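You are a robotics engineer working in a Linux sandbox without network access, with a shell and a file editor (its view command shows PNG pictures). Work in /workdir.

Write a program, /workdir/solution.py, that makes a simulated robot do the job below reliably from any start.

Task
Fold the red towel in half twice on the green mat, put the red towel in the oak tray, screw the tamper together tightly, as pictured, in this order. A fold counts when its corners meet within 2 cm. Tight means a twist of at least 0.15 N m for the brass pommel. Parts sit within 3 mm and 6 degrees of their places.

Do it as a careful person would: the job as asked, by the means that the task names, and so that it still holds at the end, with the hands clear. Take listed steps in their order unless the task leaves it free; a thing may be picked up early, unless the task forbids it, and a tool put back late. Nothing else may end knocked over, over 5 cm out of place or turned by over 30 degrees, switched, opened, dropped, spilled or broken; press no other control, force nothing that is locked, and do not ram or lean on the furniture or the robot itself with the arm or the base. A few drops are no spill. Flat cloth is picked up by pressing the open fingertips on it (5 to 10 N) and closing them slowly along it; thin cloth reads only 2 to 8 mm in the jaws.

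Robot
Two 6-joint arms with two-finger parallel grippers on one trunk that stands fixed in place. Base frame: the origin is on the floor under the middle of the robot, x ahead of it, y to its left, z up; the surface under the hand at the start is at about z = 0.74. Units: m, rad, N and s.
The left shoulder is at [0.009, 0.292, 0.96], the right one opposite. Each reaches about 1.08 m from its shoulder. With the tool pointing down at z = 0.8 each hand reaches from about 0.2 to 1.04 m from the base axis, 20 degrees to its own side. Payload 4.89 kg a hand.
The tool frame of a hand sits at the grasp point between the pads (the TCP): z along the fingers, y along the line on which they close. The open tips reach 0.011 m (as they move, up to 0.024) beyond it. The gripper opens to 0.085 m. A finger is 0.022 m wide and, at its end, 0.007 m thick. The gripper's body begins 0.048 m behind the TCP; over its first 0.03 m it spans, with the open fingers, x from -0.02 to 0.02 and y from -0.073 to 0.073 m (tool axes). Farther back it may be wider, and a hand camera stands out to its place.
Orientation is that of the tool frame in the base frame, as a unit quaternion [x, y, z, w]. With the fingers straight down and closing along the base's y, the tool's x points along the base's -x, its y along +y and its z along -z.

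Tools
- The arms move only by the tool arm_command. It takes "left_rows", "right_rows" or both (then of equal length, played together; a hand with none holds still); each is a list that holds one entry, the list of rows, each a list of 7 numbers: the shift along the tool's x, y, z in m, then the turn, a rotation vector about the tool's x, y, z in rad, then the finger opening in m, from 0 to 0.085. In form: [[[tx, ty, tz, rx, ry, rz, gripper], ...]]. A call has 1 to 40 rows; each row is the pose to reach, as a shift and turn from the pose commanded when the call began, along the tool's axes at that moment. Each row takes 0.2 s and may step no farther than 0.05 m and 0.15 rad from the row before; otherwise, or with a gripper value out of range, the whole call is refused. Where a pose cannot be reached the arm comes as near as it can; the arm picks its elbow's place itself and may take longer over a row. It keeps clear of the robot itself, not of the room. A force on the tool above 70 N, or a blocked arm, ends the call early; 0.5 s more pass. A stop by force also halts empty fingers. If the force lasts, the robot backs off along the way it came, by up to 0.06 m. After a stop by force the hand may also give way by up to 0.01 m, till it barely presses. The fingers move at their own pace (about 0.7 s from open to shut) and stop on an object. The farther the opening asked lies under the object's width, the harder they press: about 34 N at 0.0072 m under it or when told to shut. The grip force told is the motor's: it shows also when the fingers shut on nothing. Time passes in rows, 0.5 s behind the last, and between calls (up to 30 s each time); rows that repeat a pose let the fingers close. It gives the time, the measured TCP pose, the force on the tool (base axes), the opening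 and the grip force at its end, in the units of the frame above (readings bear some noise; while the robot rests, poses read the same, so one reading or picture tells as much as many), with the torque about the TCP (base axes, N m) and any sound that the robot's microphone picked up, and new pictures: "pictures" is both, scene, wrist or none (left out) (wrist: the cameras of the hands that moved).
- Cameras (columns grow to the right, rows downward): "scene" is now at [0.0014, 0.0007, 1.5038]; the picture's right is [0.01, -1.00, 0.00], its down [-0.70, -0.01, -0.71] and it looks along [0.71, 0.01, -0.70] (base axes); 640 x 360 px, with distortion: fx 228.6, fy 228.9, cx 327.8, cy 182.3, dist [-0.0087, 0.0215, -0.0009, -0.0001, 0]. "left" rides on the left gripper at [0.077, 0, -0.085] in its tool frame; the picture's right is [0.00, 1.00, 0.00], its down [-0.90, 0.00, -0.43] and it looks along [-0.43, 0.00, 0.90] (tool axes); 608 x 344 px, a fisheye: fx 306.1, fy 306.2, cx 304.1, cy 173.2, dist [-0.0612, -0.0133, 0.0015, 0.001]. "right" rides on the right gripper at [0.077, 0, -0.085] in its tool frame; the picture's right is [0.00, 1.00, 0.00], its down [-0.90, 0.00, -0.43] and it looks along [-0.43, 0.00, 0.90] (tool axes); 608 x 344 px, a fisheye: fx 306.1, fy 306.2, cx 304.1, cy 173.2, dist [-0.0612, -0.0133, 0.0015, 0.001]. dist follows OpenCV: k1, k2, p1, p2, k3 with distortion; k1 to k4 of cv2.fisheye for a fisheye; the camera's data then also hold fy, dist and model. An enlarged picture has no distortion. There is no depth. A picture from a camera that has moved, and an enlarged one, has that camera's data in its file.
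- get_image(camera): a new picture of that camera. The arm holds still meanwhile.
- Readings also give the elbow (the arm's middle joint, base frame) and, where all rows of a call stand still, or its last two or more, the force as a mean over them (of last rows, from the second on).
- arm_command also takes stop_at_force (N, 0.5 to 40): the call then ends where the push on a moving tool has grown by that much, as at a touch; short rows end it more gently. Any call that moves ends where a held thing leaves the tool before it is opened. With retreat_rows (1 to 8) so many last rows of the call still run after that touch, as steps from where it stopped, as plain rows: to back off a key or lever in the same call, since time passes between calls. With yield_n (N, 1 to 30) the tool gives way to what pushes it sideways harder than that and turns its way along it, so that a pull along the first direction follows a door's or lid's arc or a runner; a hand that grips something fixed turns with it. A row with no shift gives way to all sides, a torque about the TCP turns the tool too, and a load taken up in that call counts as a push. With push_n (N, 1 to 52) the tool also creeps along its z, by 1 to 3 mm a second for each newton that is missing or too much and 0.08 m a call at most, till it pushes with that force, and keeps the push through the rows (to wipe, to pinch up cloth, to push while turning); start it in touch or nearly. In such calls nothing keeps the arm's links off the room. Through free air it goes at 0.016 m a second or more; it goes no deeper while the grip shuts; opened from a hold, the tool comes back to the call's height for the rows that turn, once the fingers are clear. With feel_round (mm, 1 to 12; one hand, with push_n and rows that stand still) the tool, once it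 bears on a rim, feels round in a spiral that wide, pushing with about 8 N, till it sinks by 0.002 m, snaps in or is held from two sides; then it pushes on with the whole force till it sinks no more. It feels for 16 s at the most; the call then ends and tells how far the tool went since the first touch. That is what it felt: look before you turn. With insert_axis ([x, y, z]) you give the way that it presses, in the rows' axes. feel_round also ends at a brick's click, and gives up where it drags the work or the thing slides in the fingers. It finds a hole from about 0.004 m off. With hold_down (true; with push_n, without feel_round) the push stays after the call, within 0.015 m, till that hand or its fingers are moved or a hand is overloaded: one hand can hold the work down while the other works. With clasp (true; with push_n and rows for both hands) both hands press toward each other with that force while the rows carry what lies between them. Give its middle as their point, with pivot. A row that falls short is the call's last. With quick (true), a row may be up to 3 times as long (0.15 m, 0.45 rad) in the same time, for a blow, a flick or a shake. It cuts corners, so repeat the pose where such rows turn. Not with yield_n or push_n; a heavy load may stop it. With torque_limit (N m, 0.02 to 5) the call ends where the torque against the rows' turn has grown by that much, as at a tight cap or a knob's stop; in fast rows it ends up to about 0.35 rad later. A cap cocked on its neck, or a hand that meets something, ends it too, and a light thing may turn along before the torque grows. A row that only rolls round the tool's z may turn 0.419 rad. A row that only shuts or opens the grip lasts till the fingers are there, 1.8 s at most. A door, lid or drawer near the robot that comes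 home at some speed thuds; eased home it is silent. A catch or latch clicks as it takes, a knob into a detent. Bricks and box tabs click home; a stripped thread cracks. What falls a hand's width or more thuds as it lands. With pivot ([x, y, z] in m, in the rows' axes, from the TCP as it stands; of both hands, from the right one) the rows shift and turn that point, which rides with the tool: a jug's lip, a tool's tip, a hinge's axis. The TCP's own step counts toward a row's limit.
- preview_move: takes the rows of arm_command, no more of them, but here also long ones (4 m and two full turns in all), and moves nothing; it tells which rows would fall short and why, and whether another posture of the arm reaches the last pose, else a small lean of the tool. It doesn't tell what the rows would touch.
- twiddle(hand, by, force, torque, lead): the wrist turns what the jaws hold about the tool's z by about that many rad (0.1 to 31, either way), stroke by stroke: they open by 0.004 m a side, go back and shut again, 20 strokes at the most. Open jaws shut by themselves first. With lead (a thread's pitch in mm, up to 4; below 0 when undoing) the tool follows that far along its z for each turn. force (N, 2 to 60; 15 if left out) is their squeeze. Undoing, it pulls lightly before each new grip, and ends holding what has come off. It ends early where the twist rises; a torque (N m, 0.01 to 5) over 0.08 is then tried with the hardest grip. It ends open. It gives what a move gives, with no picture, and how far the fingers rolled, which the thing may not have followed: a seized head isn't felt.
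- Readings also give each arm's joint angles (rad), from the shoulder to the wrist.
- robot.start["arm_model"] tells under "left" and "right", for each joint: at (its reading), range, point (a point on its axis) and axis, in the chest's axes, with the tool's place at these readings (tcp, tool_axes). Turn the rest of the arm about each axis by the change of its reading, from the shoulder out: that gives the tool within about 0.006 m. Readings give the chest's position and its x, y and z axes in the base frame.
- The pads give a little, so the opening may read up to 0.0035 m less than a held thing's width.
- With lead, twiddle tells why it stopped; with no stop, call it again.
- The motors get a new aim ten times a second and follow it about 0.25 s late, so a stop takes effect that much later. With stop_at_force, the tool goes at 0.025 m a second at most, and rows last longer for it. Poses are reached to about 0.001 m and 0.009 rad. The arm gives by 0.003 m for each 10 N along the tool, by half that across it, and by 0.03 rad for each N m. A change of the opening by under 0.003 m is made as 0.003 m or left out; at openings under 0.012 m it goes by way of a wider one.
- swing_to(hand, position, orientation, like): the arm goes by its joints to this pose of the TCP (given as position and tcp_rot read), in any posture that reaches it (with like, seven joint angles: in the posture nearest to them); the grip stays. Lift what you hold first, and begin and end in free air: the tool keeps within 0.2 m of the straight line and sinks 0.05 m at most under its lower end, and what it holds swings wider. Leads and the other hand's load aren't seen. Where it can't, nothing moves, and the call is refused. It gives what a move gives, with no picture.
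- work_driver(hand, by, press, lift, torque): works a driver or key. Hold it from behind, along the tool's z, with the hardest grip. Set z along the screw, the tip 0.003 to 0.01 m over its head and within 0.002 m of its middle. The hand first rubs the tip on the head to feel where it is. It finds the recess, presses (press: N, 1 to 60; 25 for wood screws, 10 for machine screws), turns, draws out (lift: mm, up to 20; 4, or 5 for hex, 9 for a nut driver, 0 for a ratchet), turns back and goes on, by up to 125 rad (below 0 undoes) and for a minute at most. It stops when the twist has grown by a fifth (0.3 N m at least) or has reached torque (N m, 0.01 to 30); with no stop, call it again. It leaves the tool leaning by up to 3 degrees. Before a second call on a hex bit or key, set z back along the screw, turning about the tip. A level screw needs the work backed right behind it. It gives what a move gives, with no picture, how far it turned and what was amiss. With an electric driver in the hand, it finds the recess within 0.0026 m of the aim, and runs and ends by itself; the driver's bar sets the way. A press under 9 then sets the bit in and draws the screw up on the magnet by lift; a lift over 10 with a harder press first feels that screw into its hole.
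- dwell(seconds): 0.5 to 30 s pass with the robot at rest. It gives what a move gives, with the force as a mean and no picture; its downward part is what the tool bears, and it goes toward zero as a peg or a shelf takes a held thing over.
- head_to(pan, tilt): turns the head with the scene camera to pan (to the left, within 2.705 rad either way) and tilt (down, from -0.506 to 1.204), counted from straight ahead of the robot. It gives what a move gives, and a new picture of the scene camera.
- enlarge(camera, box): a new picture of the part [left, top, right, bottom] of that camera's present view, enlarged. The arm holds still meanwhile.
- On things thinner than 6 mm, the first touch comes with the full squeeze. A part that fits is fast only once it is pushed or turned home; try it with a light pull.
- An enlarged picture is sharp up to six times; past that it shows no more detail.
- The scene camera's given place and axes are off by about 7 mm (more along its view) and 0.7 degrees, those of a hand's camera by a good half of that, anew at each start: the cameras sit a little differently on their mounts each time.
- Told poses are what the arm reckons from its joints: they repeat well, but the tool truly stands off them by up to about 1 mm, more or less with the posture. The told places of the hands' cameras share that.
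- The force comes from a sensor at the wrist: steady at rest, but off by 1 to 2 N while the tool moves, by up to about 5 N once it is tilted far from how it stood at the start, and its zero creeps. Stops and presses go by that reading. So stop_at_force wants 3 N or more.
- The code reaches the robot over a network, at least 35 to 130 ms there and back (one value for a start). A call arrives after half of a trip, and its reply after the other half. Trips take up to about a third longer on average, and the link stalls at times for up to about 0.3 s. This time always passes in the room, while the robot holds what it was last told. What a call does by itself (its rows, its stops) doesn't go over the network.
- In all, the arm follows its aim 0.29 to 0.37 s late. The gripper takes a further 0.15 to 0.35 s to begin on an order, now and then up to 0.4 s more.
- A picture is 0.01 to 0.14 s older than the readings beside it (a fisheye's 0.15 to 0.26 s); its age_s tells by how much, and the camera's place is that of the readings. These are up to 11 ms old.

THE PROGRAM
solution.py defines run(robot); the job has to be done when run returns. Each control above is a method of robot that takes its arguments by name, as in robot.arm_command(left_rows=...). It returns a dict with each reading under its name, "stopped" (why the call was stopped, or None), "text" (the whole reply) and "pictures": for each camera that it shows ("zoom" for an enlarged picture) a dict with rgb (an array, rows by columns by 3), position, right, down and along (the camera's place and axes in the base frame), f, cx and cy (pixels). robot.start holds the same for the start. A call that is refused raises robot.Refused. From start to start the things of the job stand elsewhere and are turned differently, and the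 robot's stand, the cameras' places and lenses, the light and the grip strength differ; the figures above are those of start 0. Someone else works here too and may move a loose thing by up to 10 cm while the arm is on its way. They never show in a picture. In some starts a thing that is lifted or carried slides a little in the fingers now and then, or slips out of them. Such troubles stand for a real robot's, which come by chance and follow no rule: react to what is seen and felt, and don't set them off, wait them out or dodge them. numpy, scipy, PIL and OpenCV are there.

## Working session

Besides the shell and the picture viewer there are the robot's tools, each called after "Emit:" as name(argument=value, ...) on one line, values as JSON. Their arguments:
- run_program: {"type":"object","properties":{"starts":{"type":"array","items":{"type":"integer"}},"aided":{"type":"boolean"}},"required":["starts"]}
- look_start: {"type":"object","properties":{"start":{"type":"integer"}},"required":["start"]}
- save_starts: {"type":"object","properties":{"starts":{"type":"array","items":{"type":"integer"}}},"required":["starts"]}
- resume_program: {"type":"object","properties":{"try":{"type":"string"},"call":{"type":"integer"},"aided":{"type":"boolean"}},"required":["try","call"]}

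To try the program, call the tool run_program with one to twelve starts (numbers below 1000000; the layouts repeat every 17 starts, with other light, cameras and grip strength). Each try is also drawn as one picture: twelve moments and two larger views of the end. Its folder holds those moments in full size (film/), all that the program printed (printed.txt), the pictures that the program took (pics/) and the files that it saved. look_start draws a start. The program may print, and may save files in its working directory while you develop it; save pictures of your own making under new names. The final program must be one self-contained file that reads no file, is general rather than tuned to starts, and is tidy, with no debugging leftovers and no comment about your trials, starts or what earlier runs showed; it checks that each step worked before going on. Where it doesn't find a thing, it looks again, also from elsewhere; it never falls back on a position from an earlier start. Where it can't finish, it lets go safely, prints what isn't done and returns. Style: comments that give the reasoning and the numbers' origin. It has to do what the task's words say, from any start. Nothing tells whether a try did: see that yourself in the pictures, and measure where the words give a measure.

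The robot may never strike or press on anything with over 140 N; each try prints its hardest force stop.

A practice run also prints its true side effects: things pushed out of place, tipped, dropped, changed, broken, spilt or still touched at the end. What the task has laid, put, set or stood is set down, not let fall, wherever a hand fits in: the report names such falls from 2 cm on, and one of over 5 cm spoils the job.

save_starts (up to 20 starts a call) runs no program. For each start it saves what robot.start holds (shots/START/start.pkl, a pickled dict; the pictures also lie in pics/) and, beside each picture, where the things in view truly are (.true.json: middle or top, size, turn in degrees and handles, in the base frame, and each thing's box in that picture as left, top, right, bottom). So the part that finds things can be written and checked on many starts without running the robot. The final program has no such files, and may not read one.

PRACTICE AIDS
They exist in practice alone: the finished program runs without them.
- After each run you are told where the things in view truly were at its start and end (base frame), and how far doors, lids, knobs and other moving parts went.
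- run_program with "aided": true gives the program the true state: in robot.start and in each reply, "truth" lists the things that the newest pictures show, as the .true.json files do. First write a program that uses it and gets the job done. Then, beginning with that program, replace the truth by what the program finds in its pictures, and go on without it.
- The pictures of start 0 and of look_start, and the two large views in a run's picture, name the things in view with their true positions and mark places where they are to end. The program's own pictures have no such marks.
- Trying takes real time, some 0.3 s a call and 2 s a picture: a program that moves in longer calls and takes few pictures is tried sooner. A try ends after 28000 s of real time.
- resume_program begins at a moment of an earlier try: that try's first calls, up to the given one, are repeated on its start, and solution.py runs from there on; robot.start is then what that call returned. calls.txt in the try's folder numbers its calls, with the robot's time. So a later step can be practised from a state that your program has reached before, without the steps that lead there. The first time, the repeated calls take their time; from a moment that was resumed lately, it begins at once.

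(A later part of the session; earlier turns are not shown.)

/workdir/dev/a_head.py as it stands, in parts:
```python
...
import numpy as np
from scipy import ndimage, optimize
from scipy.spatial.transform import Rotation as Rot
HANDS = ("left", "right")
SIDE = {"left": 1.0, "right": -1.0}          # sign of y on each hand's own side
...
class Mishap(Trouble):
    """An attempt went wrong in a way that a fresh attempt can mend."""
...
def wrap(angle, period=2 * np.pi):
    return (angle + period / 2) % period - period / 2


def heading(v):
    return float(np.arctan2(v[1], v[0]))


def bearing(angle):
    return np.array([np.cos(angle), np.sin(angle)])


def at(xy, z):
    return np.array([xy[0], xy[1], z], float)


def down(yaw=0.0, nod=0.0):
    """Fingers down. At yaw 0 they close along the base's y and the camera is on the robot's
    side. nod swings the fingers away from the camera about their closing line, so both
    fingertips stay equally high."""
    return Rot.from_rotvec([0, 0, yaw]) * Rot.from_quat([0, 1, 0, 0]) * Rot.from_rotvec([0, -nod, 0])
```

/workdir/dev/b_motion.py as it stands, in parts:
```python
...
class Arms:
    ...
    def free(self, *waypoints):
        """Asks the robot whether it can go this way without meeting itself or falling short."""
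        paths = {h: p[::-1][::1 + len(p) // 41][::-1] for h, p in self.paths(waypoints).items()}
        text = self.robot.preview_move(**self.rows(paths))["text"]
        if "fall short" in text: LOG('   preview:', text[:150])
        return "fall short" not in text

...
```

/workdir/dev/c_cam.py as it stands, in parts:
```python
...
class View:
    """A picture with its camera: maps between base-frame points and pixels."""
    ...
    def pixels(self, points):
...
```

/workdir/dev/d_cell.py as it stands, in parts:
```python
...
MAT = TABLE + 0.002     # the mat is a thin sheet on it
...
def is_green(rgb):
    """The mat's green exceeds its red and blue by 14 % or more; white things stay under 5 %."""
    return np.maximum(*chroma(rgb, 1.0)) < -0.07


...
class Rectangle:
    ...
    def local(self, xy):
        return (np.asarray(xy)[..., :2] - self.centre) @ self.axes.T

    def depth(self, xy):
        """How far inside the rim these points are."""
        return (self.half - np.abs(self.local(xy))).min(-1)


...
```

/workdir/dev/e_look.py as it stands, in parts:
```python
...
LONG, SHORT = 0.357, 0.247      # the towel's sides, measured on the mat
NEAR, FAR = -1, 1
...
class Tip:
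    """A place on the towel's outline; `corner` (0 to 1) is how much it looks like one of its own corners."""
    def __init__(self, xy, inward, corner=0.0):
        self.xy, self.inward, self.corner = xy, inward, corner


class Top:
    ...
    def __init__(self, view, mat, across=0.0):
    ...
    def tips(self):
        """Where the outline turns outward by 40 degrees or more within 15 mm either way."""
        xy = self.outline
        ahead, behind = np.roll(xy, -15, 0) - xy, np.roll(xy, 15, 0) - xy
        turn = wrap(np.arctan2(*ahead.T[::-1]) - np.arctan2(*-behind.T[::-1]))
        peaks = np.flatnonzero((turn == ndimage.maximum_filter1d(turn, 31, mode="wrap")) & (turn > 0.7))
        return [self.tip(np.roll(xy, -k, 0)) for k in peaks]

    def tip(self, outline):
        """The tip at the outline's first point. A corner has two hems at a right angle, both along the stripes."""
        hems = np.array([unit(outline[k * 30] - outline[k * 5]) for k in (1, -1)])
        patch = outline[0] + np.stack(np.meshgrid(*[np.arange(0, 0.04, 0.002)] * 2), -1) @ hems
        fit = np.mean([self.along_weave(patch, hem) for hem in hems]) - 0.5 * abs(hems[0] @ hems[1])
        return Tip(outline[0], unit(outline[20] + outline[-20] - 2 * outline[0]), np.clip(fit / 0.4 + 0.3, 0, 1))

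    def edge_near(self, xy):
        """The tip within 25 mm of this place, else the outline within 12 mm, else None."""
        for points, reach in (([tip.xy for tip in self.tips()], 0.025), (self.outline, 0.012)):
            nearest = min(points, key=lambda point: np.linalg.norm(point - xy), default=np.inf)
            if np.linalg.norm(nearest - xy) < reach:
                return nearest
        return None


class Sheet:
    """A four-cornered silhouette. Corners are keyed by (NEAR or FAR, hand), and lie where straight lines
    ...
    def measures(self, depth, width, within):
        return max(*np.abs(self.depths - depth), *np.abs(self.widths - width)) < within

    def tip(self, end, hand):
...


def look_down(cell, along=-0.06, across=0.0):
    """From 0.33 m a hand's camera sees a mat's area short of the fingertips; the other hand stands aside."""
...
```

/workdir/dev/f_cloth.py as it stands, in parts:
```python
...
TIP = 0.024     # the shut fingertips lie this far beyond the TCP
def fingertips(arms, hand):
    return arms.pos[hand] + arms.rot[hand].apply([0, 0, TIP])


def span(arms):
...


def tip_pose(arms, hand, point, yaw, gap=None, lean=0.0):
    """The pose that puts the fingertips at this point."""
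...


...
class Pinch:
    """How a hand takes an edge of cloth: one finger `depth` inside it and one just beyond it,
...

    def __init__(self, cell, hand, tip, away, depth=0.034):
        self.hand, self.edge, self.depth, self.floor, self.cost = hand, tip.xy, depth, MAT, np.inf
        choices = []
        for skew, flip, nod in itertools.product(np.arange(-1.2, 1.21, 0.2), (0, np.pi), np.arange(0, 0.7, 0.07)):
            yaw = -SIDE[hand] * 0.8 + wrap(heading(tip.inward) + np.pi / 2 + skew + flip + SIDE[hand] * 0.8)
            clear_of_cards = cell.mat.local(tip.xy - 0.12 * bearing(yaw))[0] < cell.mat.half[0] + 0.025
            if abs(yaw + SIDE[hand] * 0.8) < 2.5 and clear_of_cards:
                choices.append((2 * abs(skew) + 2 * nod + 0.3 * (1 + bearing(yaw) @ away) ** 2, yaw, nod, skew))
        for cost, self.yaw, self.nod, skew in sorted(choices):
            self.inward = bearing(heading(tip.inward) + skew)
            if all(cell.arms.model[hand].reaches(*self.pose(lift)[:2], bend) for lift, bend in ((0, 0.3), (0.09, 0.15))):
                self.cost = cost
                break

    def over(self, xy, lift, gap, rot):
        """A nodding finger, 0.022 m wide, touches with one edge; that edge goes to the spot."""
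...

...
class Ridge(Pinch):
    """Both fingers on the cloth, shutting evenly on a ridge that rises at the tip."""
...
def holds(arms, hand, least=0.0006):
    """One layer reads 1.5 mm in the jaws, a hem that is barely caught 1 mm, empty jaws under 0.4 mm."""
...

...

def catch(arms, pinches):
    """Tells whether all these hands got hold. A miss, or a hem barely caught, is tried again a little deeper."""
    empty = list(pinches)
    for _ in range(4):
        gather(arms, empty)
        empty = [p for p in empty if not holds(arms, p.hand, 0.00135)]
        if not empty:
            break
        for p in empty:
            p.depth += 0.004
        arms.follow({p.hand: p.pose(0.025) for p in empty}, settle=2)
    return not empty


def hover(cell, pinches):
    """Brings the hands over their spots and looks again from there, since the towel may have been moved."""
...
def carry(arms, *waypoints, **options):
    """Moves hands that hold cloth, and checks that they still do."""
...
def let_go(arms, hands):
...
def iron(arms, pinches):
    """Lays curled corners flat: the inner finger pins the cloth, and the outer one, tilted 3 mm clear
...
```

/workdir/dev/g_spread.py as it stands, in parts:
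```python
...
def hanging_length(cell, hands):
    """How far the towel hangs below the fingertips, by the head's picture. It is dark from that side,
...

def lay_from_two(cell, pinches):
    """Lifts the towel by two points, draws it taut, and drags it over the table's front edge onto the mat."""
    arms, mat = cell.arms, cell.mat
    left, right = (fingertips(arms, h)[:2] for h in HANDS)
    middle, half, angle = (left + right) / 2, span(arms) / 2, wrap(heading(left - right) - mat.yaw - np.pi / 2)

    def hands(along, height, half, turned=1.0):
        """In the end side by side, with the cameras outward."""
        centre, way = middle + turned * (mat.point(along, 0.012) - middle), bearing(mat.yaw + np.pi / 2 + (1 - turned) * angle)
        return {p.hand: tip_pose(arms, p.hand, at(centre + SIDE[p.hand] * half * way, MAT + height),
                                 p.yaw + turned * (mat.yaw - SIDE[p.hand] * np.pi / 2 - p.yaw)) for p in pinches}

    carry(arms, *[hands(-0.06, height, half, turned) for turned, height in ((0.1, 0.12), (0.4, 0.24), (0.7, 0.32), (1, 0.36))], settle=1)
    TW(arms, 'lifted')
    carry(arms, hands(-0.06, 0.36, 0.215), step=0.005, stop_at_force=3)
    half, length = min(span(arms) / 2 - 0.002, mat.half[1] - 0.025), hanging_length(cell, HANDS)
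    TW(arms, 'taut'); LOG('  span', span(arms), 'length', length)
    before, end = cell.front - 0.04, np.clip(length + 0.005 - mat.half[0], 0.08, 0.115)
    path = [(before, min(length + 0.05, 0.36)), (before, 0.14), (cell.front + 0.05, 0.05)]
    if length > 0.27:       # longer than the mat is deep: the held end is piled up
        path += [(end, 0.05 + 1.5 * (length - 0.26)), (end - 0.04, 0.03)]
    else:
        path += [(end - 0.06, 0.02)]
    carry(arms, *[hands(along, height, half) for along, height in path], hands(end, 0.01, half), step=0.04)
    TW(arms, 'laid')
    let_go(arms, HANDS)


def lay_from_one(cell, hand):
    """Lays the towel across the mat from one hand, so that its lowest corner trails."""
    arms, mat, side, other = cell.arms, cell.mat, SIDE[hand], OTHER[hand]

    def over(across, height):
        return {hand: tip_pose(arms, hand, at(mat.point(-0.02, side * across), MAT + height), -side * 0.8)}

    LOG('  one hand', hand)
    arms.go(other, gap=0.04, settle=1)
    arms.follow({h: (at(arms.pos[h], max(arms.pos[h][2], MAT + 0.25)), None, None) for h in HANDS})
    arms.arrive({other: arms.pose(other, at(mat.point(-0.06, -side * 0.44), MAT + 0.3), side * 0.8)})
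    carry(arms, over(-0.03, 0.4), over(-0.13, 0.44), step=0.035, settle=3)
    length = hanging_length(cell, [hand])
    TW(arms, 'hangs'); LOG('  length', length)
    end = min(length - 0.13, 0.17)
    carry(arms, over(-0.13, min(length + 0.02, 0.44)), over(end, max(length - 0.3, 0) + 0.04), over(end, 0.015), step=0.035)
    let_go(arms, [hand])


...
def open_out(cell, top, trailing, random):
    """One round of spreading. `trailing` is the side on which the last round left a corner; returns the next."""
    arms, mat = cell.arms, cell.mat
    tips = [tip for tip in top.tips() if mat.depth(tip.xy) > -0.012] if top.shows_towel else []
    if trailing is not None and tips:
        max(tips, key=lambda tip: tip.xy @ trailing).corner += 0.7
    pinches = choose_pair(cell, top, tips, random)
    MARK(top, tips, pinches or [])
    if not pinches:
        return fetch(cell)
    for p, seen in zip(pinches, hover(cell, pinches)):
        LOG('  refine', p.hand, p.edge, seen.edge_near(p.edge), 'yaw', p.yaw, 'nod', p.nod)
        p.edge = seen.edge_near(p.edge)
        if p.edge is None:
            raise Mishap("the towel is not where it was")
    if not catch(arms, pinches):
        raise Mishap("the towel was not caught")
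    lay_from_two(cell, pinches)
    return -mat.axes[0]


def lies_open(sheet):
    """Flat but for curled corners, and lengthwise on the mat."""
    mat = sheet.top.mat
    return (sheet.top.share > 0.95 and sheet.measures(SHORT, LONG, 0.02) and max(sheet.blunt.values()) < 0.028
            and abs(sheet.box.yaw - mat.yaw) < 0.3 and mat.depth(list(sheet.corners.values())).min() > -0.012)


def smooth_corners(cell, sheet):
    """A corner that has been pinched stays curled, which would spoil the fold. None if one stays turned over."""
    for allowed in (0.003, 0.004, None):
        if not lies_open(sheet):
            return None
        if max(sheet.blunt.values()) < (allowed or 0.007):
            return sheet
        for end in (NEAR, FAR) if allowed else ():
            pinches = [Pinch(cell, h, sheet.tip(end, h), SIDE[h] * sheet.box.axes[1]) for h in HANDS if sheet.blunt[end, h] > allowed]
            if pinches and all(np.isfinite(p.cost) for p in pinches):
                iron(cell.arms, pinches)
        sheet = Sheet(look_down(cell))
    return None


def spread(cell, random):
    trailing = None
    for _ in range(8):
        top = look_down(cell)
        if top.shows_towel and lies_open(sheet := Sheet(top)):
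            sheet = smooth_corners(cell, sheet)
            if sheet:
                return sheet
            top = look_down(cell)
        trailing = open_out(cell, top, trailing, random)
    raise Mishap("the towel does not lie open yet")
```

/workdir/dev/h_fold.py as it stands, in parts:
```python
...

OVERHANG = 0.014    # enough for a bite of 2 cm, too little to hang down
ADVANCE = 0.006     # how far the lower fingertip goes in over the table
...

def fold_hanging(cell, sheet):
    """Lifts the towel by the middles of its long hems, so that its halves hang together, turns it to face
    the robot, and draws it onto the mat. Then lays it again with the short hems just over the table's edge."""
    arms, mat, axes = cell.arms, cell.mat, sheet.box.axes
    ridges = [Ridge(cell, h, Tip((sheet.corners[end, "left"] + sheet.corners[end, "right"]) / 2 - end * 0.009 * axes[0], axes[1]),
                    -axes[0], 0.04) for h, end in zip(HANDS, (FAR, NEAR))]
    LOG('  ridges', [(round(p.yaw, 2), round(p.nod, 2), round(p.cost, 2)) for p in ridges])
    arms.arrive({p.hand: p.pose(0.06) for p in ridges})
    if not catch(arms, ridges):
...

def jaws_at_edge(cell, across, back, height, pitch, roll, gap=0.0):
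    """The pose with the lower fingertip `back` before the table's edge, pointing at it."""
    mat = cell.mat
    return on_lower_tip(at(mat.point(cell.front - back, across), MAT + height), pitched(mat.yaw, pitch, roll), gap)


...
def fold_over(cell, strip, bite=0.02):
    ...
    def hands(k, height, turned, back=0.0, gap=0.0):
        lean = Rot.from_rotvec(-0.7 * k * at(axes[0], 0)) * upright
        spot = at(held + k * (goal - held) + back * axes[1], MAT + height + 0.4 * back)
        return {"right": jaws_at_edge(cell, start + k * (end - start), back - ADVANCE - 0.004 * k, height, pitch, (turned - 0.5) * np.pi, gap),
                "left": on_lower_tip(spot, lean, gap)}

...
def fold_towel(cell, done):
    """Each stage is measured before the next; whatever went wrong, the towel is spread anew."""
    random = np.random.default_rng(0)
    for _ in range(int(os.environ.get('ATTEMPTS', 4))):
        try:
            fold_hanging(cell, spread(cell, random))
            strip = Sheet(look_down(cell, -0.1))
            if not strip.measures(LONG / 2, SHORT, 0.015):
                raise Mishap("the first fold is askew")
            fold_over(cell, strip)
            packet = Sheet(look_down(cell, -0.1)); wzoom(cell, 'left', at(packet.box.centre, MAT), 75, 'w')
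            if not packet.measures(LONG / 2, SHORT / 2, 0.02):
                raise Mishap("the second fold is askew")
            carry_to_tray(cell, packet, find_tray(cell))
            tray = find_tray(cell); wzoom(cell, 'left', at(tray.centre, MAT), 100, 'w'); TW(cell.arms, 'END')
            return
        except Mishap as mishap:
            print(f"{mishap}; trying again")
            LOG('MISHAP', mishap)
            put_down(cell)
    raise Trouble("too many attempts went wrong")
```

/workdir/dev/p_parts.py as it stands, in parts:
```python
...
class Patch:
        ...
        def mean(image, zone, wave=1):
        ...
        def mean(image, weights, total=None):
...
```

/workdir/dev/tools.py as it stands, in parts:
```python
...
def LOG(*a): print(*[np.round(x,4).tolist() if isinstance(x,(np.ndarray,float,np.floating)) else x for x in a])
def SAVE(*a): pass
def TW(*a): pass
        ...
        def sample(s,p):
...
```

```bash
cd /workdir/dev; python3 - <<'EOF'
s=open('g_spread.py').read()
a=s.index('def lay_from_two'); b=s.index('def lay_from_one')
s=s[:a]+'''def lay_from_two(cell, pinches):
    """Lifts the towel by two points, draws it taut, and drags it over the table's front edge onto the mat.
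    The jaws reach 2 cm below a hem, and that strip would flop over. With the fingers leaning toward
    each other, as the corners' diagonals do, the hem itself is what is taut."""
    arms, mat = cell.arms, cell.mat
    left, right = (fingertips(arms, h)[:2] for h in HANDS)
    middle, half, angle = (left + right) / 2, span(arms) / 2, wrap(heading(left - right) - mat.yaw - np.pi / 2)

    def hands(along, height, lean, turned=1.0):
        """In the end side by side, with the cameras outward."""
        centre, way = middle + turned * (mat.point(along, 0.02) - middle), bearing(mat.yaw + np.pi / 2 + (1 - turned) * angle)
        poses = {}
        for p in pinches:
            side = SIDE[p.hand]
            point, yaw = at(centre + side * half * way, MAT + height), p.yaw + turned * (mat.yaw - side * np.pi / 2 - p.yaw)
            rot = Rot.from_rotvec(side * lean * at(-mat.axes[0], 0)) * tip_pose(arms, p.hand, point, yaw)[1]
            poses[p.hand] = point - rot.apply([0, 0, TIP]), rot, None
        return poses

    carry(arms, hands(-0.06, 0.12, 0, 0.1), hands(-0.06, 0.24, 0, 0.4), hands(-0.06, 0.32, 0.4, 0.7), hands(-0.06, 0.36, 0.9), settle=1)
    TW(arms, 'lifted')
    half = 0.215
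    carry(arms, hands(-0.06, 0.36, 0.9), step=0.005, stop_at_force=3)
    half, length = min(span(arms) / 2 - 0.001, 0.175), hanging_length(cell, HANDS)
    TW(arms, 'taut'); LOG('  span', span(arms), 'length', length); SAVE('hang', cell.robot.enlarge(camera='scene', box=[240, 60, 420, 200])['pictures']['zoom']['rgb'])
    before, end = cell.front - 0.04, np.clip(length - mat.half[0], 0.08, 0.1)
    extra = max(length - 0.26, 0)       # what is longer than the mat is deep is piled up at the held end
    path = [(before, min(length + 0.05, 0.36), 0.9), (before, 0.16, 0.9), (cell.front + 0.05, 0.11, 0.9),    # the cameras clear the parts
            (end - 0.11 + extra, 0.11 + extra, 0.9), (end - 0.07 + 0.7 * extra, 0.07 + 1.5 * extra, 0.4), (end - 0.03, 0.025, 0), (end, 0.008, 0)]
    carry(arms, *[hands(*pose) for pose in path], step=0.04)
    TW(arms, 'laid')
    let_go(arms, HANDS)


'''+s[b:]
s=s.replace("if mat.depth(tip.xy) > -0.012] if top","if mat.depth(tip.xy + 0.012 * mat.axes.sum(0) * [1, -1]) > 0] if top")
a=s.index('def smooth_corners'); b=s.index('def spread(')
s=s[:a]+'''def smooth_corners(cell, sheet):
    """The far corners were held last, and curl up: they are swept flat. Near ones that were once held curl
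    down, and sweeping would tuck them under. A corner is off by about 1.3 times its bluntness."""
    for allowed in (0, 0.005):
        pinches = [Pinch(cell, h, sheet.tip(FAR, h), SIDE[h] * sheet.box.axes[1]) for h in HANDS if sheet.blunt[FAR, h] > allowed]
        if pinches and all(np.isfinite(p.cost) for p in pinches):
            iron(cell.arms, pinches)
            sheet = Sheet(look_down(cell))
    return sheet


def spread(cell, random):
    trailing = None
    for _ in range(7):
        top = look_down(cell)
        if top.shows_towel and lies_open(sheet := Sheet(top)):
            sheet = smooth_corners(cell, sheet)
            top = sheet.top
            if lies_open(sheet) and max(sheet.blunt.values()) < 0.01:
                return sheet
        trailing = open_out(cell, top, trailing, random)
    raise Mishap("the towel does not lie open yet")
'''
s=s.replace("mat.depth(tip.xy + 0.012 * mat.axes.sum(0) * [1, -1]) > 0","mat.depth(tip.xy + np.array([0.012, -0.012]) @ mat.axes) > 0")
s=s.replace("top.share > 0.95 and sheet.measures(SHORT, LONG, 0.02) and max(sheet.blunt.values()) < 0.028","top.share > 0.93 and sheet.measures(SHORT, LONG, 0.025) and max(sheet.blunt.values()) < 0.03")
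open('g_spread.py','w').write(s)

s=open('e_look.py').read()
s=s.replace('''        """The tip within 25 mm of this place, else the outline within 12 mm, else None."""
        for points, reach in (([tip.xy for tip in self.tips()], 0.025), (self.outline, 0.012)):
            nearest = min(points, key=lambda point: np.linalg.norm(point - xy), default=np.inf)
            if np.linalg.norm(nearest - xy) < reach:''','''        """The nearest tip, else the nearest outline, or None. A raised tip is seen up to 3 cm off."""
        for points in ([tip.xy for tip in self.tips()], self.outline):
            nearest = min(points, key=lambda point: np.linalg.norm(point - xy), default=np.inf)
            if np.linalg.norm(nearest - xy) < 0.032:''')
open('e_look.py','w').write(s)

s=open('f_cloth.py').read()
s=s.replace("def __init__(self, cell, hand, tip, away, depth=0.034):","def __init__(self, cell, hand, tip, away, depth=0.034, least_nod=0.0):").replace("np.arange(0, 0.7, 0.07)","np.arange(least_nod, 0.7, 0.07)")
s=s.replace("def catch(arms, pinches):\n    \"\"\"Tells whether all these hands got hold. A miss, or a hem barely caught, is tried again a little deeper.\"\"\"","def catch(arms, pinches, least=0.00135):\n    \"\"\"Tells whether all these hands got hold. A miss, or a hem barely caught, is tried again a little deeper.\"\"\"").replace("not holds(arms, p.hand, 0.00135)","not holds(arms, p.hand, least)")
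open('f_cloth.py','w').write(s)

s=open('h_fold.py').read()
a=s.index('def fold_hanging'); b=s.index('def jaws_at_edge')
s=s[:a]+'''def hem_ridges(cell, sheet):
    """The left hand at the middle of the far hem, the right at the near one. Where the far hand has to
    lean toward the robot to reach, the near one leans too, to make room for it."""
    axes = sheet.box.axes
    far, near = (Tip((sheet.corners[end, "left"] + sheet.corners[end, "right"]) / 2 - end * 0.01 * axes[0], axes[1]) for end in (FAR, NEAR))
    left = Ridge(cell, "left", far, -axes[0], 0.04)
    return [left, Ridge(cell, "right", near, -axes[0], 0.04, max(left.nod - 0.07, 0))]


def hem_places(cell, across):
    """Where the towel's near hem lies, as the mat's `along`, at these places. The head sees the hem and the
    mat's front rim in one picture, so its own error drops out."""
    mat, robot = cell.mat, cell.robot
    along, columns = np.arange(-0.04, 0.09, 0.001) - mat.half[0], np.linspace(*across, 40)
    points = np.concatenate([mat.point(along[:, None], columns), np.full((len(along), 40, 1), MAT)], -1)
    u, v = View(robot.get_image(camera="scene")["pictures"]["scene"]).pixels(points).mean((0, 1)).astype(int).tolist()
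    rgb = View(robot.enlarge(camera="scene", box=[u - 48, v - 27, u + 48, v + 27])["pictures"]["zoom"]).sample(points)
    SAVE('hem', cv2.resize(rgb, (240, 130)))
    gaps = is_green(rgb).sum(0) * 0.001
    return stats.siegelslopes(gaps, columns)[0] * (across - np.mean(across)) + np.median(gaps) - mat.half[0]


def fold_hanging(cell, sheet):
    """Lifts the towel by the middles of its long hems, so that its halves hang together, turns it to face
    the robot, and draws it onto the mat. Then lays it again with the short hems just over the table's edge."""
    arms, mat, ridges = cell.arms, cell.mat, hem_ridges(cell, sheet)
    LOG('  ridges', [(float(round(p.yaw, 2)), float(round(p.nod, 2))) for p in ridges])
    if any(seen.edge_near(p.edge) is None for p, seen in zip(ridges, hover(cell, ridges))) or not catch(arms, ridges, 0.0009):
        raise Mishap("the towel's hems were not caught")
    half, (along, across) = span(arms) / 2, mat.local((fingertips(arms, "left") + fingertips(arms, "right")) / 2)

    def hands(along, height, across=0.02, turned=1.0):
        angle = sheet.box.yaw + turned * (mat.yaw + np.pi / 2 - sheet.box.yaw)
        return {p.hand: tip_pose(arms, p.hand, at(mat.point(own, across) + SIDE[p.hand] * half * bearing(angle), MAT + height),
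                                 p.yaw + angle - sheet.box.yaw) for p, own in zip(ridges, np.broadcast_to(along, 2))}

    def drape(end):
        carry(arms, hands(before, 0.2), hands(before, 0.1), hands(cell.front + 0.04, 0.045), hands(end - 0.03, 0.02), hands(end, 0.008),
              step=0.025, settle=1)

    before, end = cell.front - 0.04, 0.01 + LONG / 2 - mat.half[0]
    path = [{h: (arms.pos[h] + at(-0.01 * mat.axes[0], 0.08), None, None) for h in HANDS},
            {h: (arms.pos[h] + at(-0.06 * mat.axes[0], 0.2), None, None) for h in HANDS},
            hands(-0.12, 0.22, across, 0.33), hands(-0.14, 0.22, turned=0.67), hands(-0.14, 0.22)]
    LOG('  free', arms.free(*path))
    carry(arms, *path, step=0.03)
    half += 0.012
    carry(arms, hands(-0.14, 0.22), step=0.004, stop_at_force=3)
    half = span(arms) / 2 - 0.001
    TW(arms, 'taut')
    drape(end)
    TW(arms, 'on mat')
    lengths = np.clip(end - hem_places(cell, 0.02 + np.array([half, -half])), 0.13, 0.19)
    LOG('  lengths', lengths)
    carry(arms, hands(-0.01, 0.1), hands(cell.front + 0.05, 0.19), step=0.03)
    drape(cell.front - OVERHANG + lengths)
    TW(arms, 'laid')
    let_go(arms, HANDS)


'''+s[b:]
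s=s.replace("OVERHANG = 0.014    # enough for a bite of 2 cm, too little to hang down","OVERHANG = np.array([0.019, 0.014])     # left and right: enough for a bite, too little to hang down")
s=s.replace("(turned - 0.5) * np.pi, gap)","(0.98 * turned - 0.5) * np.pi, gap)")
s=s.replace("int(os.environ.get('ATTEMPTS', 4))","1")
open('h_fold.py','w').write(s)
EOF
sed -i 's/from scipy import ndimage, optimize/from scipy import ndimage, optimize, stats/' a_head.py; ./go.sh exp14.txt; python3 - <<'EOF'
exec(open('/workdir/dev/tools.py').read())
for side in (1,-1): print((Rot.from_rotvec(side*0.9*np.array([-1,0,0]))*down(-side*np.pi/2)).apply([[0,0,1],[1,0,0]]).round(2))
EOF
```

```text
[[ 0.   -0.78 -0.62]
 [-0.    0.62 -0.78]]
[[ 0.    0.78 -0.62]
 [-0.   -0.62 -0.78]]
```

```bash
cd /workdir; ls; ls dev; ls runs | tail -5; wc -l dev/*.py solution.py
```

```text
__pycache__
build.sh
dev
m.png
m2.png
m_right.png
m_scene.png
pics
runs
shots
solution.py
start0
a_head.py
b_motion.py
base0.py
blunt.py
c_cam.py
claims
cover.py
ctest.py
ctest2.py
ctest3.py
d_cell.py
dbg.py
e_look.py
exp1.py
exp10.txt
exp11.txt
exp12.txt
exp13.txt
exp14.txt
exp2.py
exp3.txt
exp4.txt
exp5.txt
exp6.txt
exp7.txt
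exp7_lib.txt
exp8.txt
exp8_lib.txt
exp9.txt
exp9_lib.txt
exputil.py
f_cloth.py
g_spread.py
go.sh
h_fold.py
kin.py
ktest.py
mont.py
old
p_parts.py
pinches.py
plib.py
ptest.py
ptest2.py
ptest3.py
ptest4.py
ptest5.py
q_tamper.py
rounds.py
short.py
show.sh
t_lib.txt
tools.py
tops.py
truth.py
vis0.py
x_common.txt
z_run.py
zz.txt
060_start109
060_start114
060_start2
060_start5
060_start8
    52 dev/a_head.py
   148 dev/b_motion.py
    48 dev/base0.py
    16 dev/blunt.py
    69 dev/c_cam.py
     9 dev/cover.py
    28 dev/ctest.py
    10 dev/ctest2.py
     6 dev/ctest3.py
   151 dev/d_cell.py
    36 dev/dbg.py
   176 dev/e_look.py
    76 dev/exp1.py
    16 dev/exp2.py
    44 dev/exputil.py
   139 dev/f_cloth.py
   172 dev/g_spread.py
   217 dev/h_fold.py
    43 dev/kin.py
    20 dev/ktest.py
    17 dev/mont.py
   180 dev/p_parts.py
    17 dev/pinches.py
    14 dev/plib.py
    28 dev/ptest.py
    22 dev/ptest2.py
    19 dev/ptest3.py
    13 dev/ptest4.py
     9 dev/ptest5.py
   407 dev/q_tamper.py
    13 dev/rounds.py
    14 dev/short.py
    25 dev/tools.py
     7 dev/tops.py
    16 dev/truth.py
    18 dev/vis0.py
    16 dev/z_run.py
  1783 solution.py
  4094 total
```

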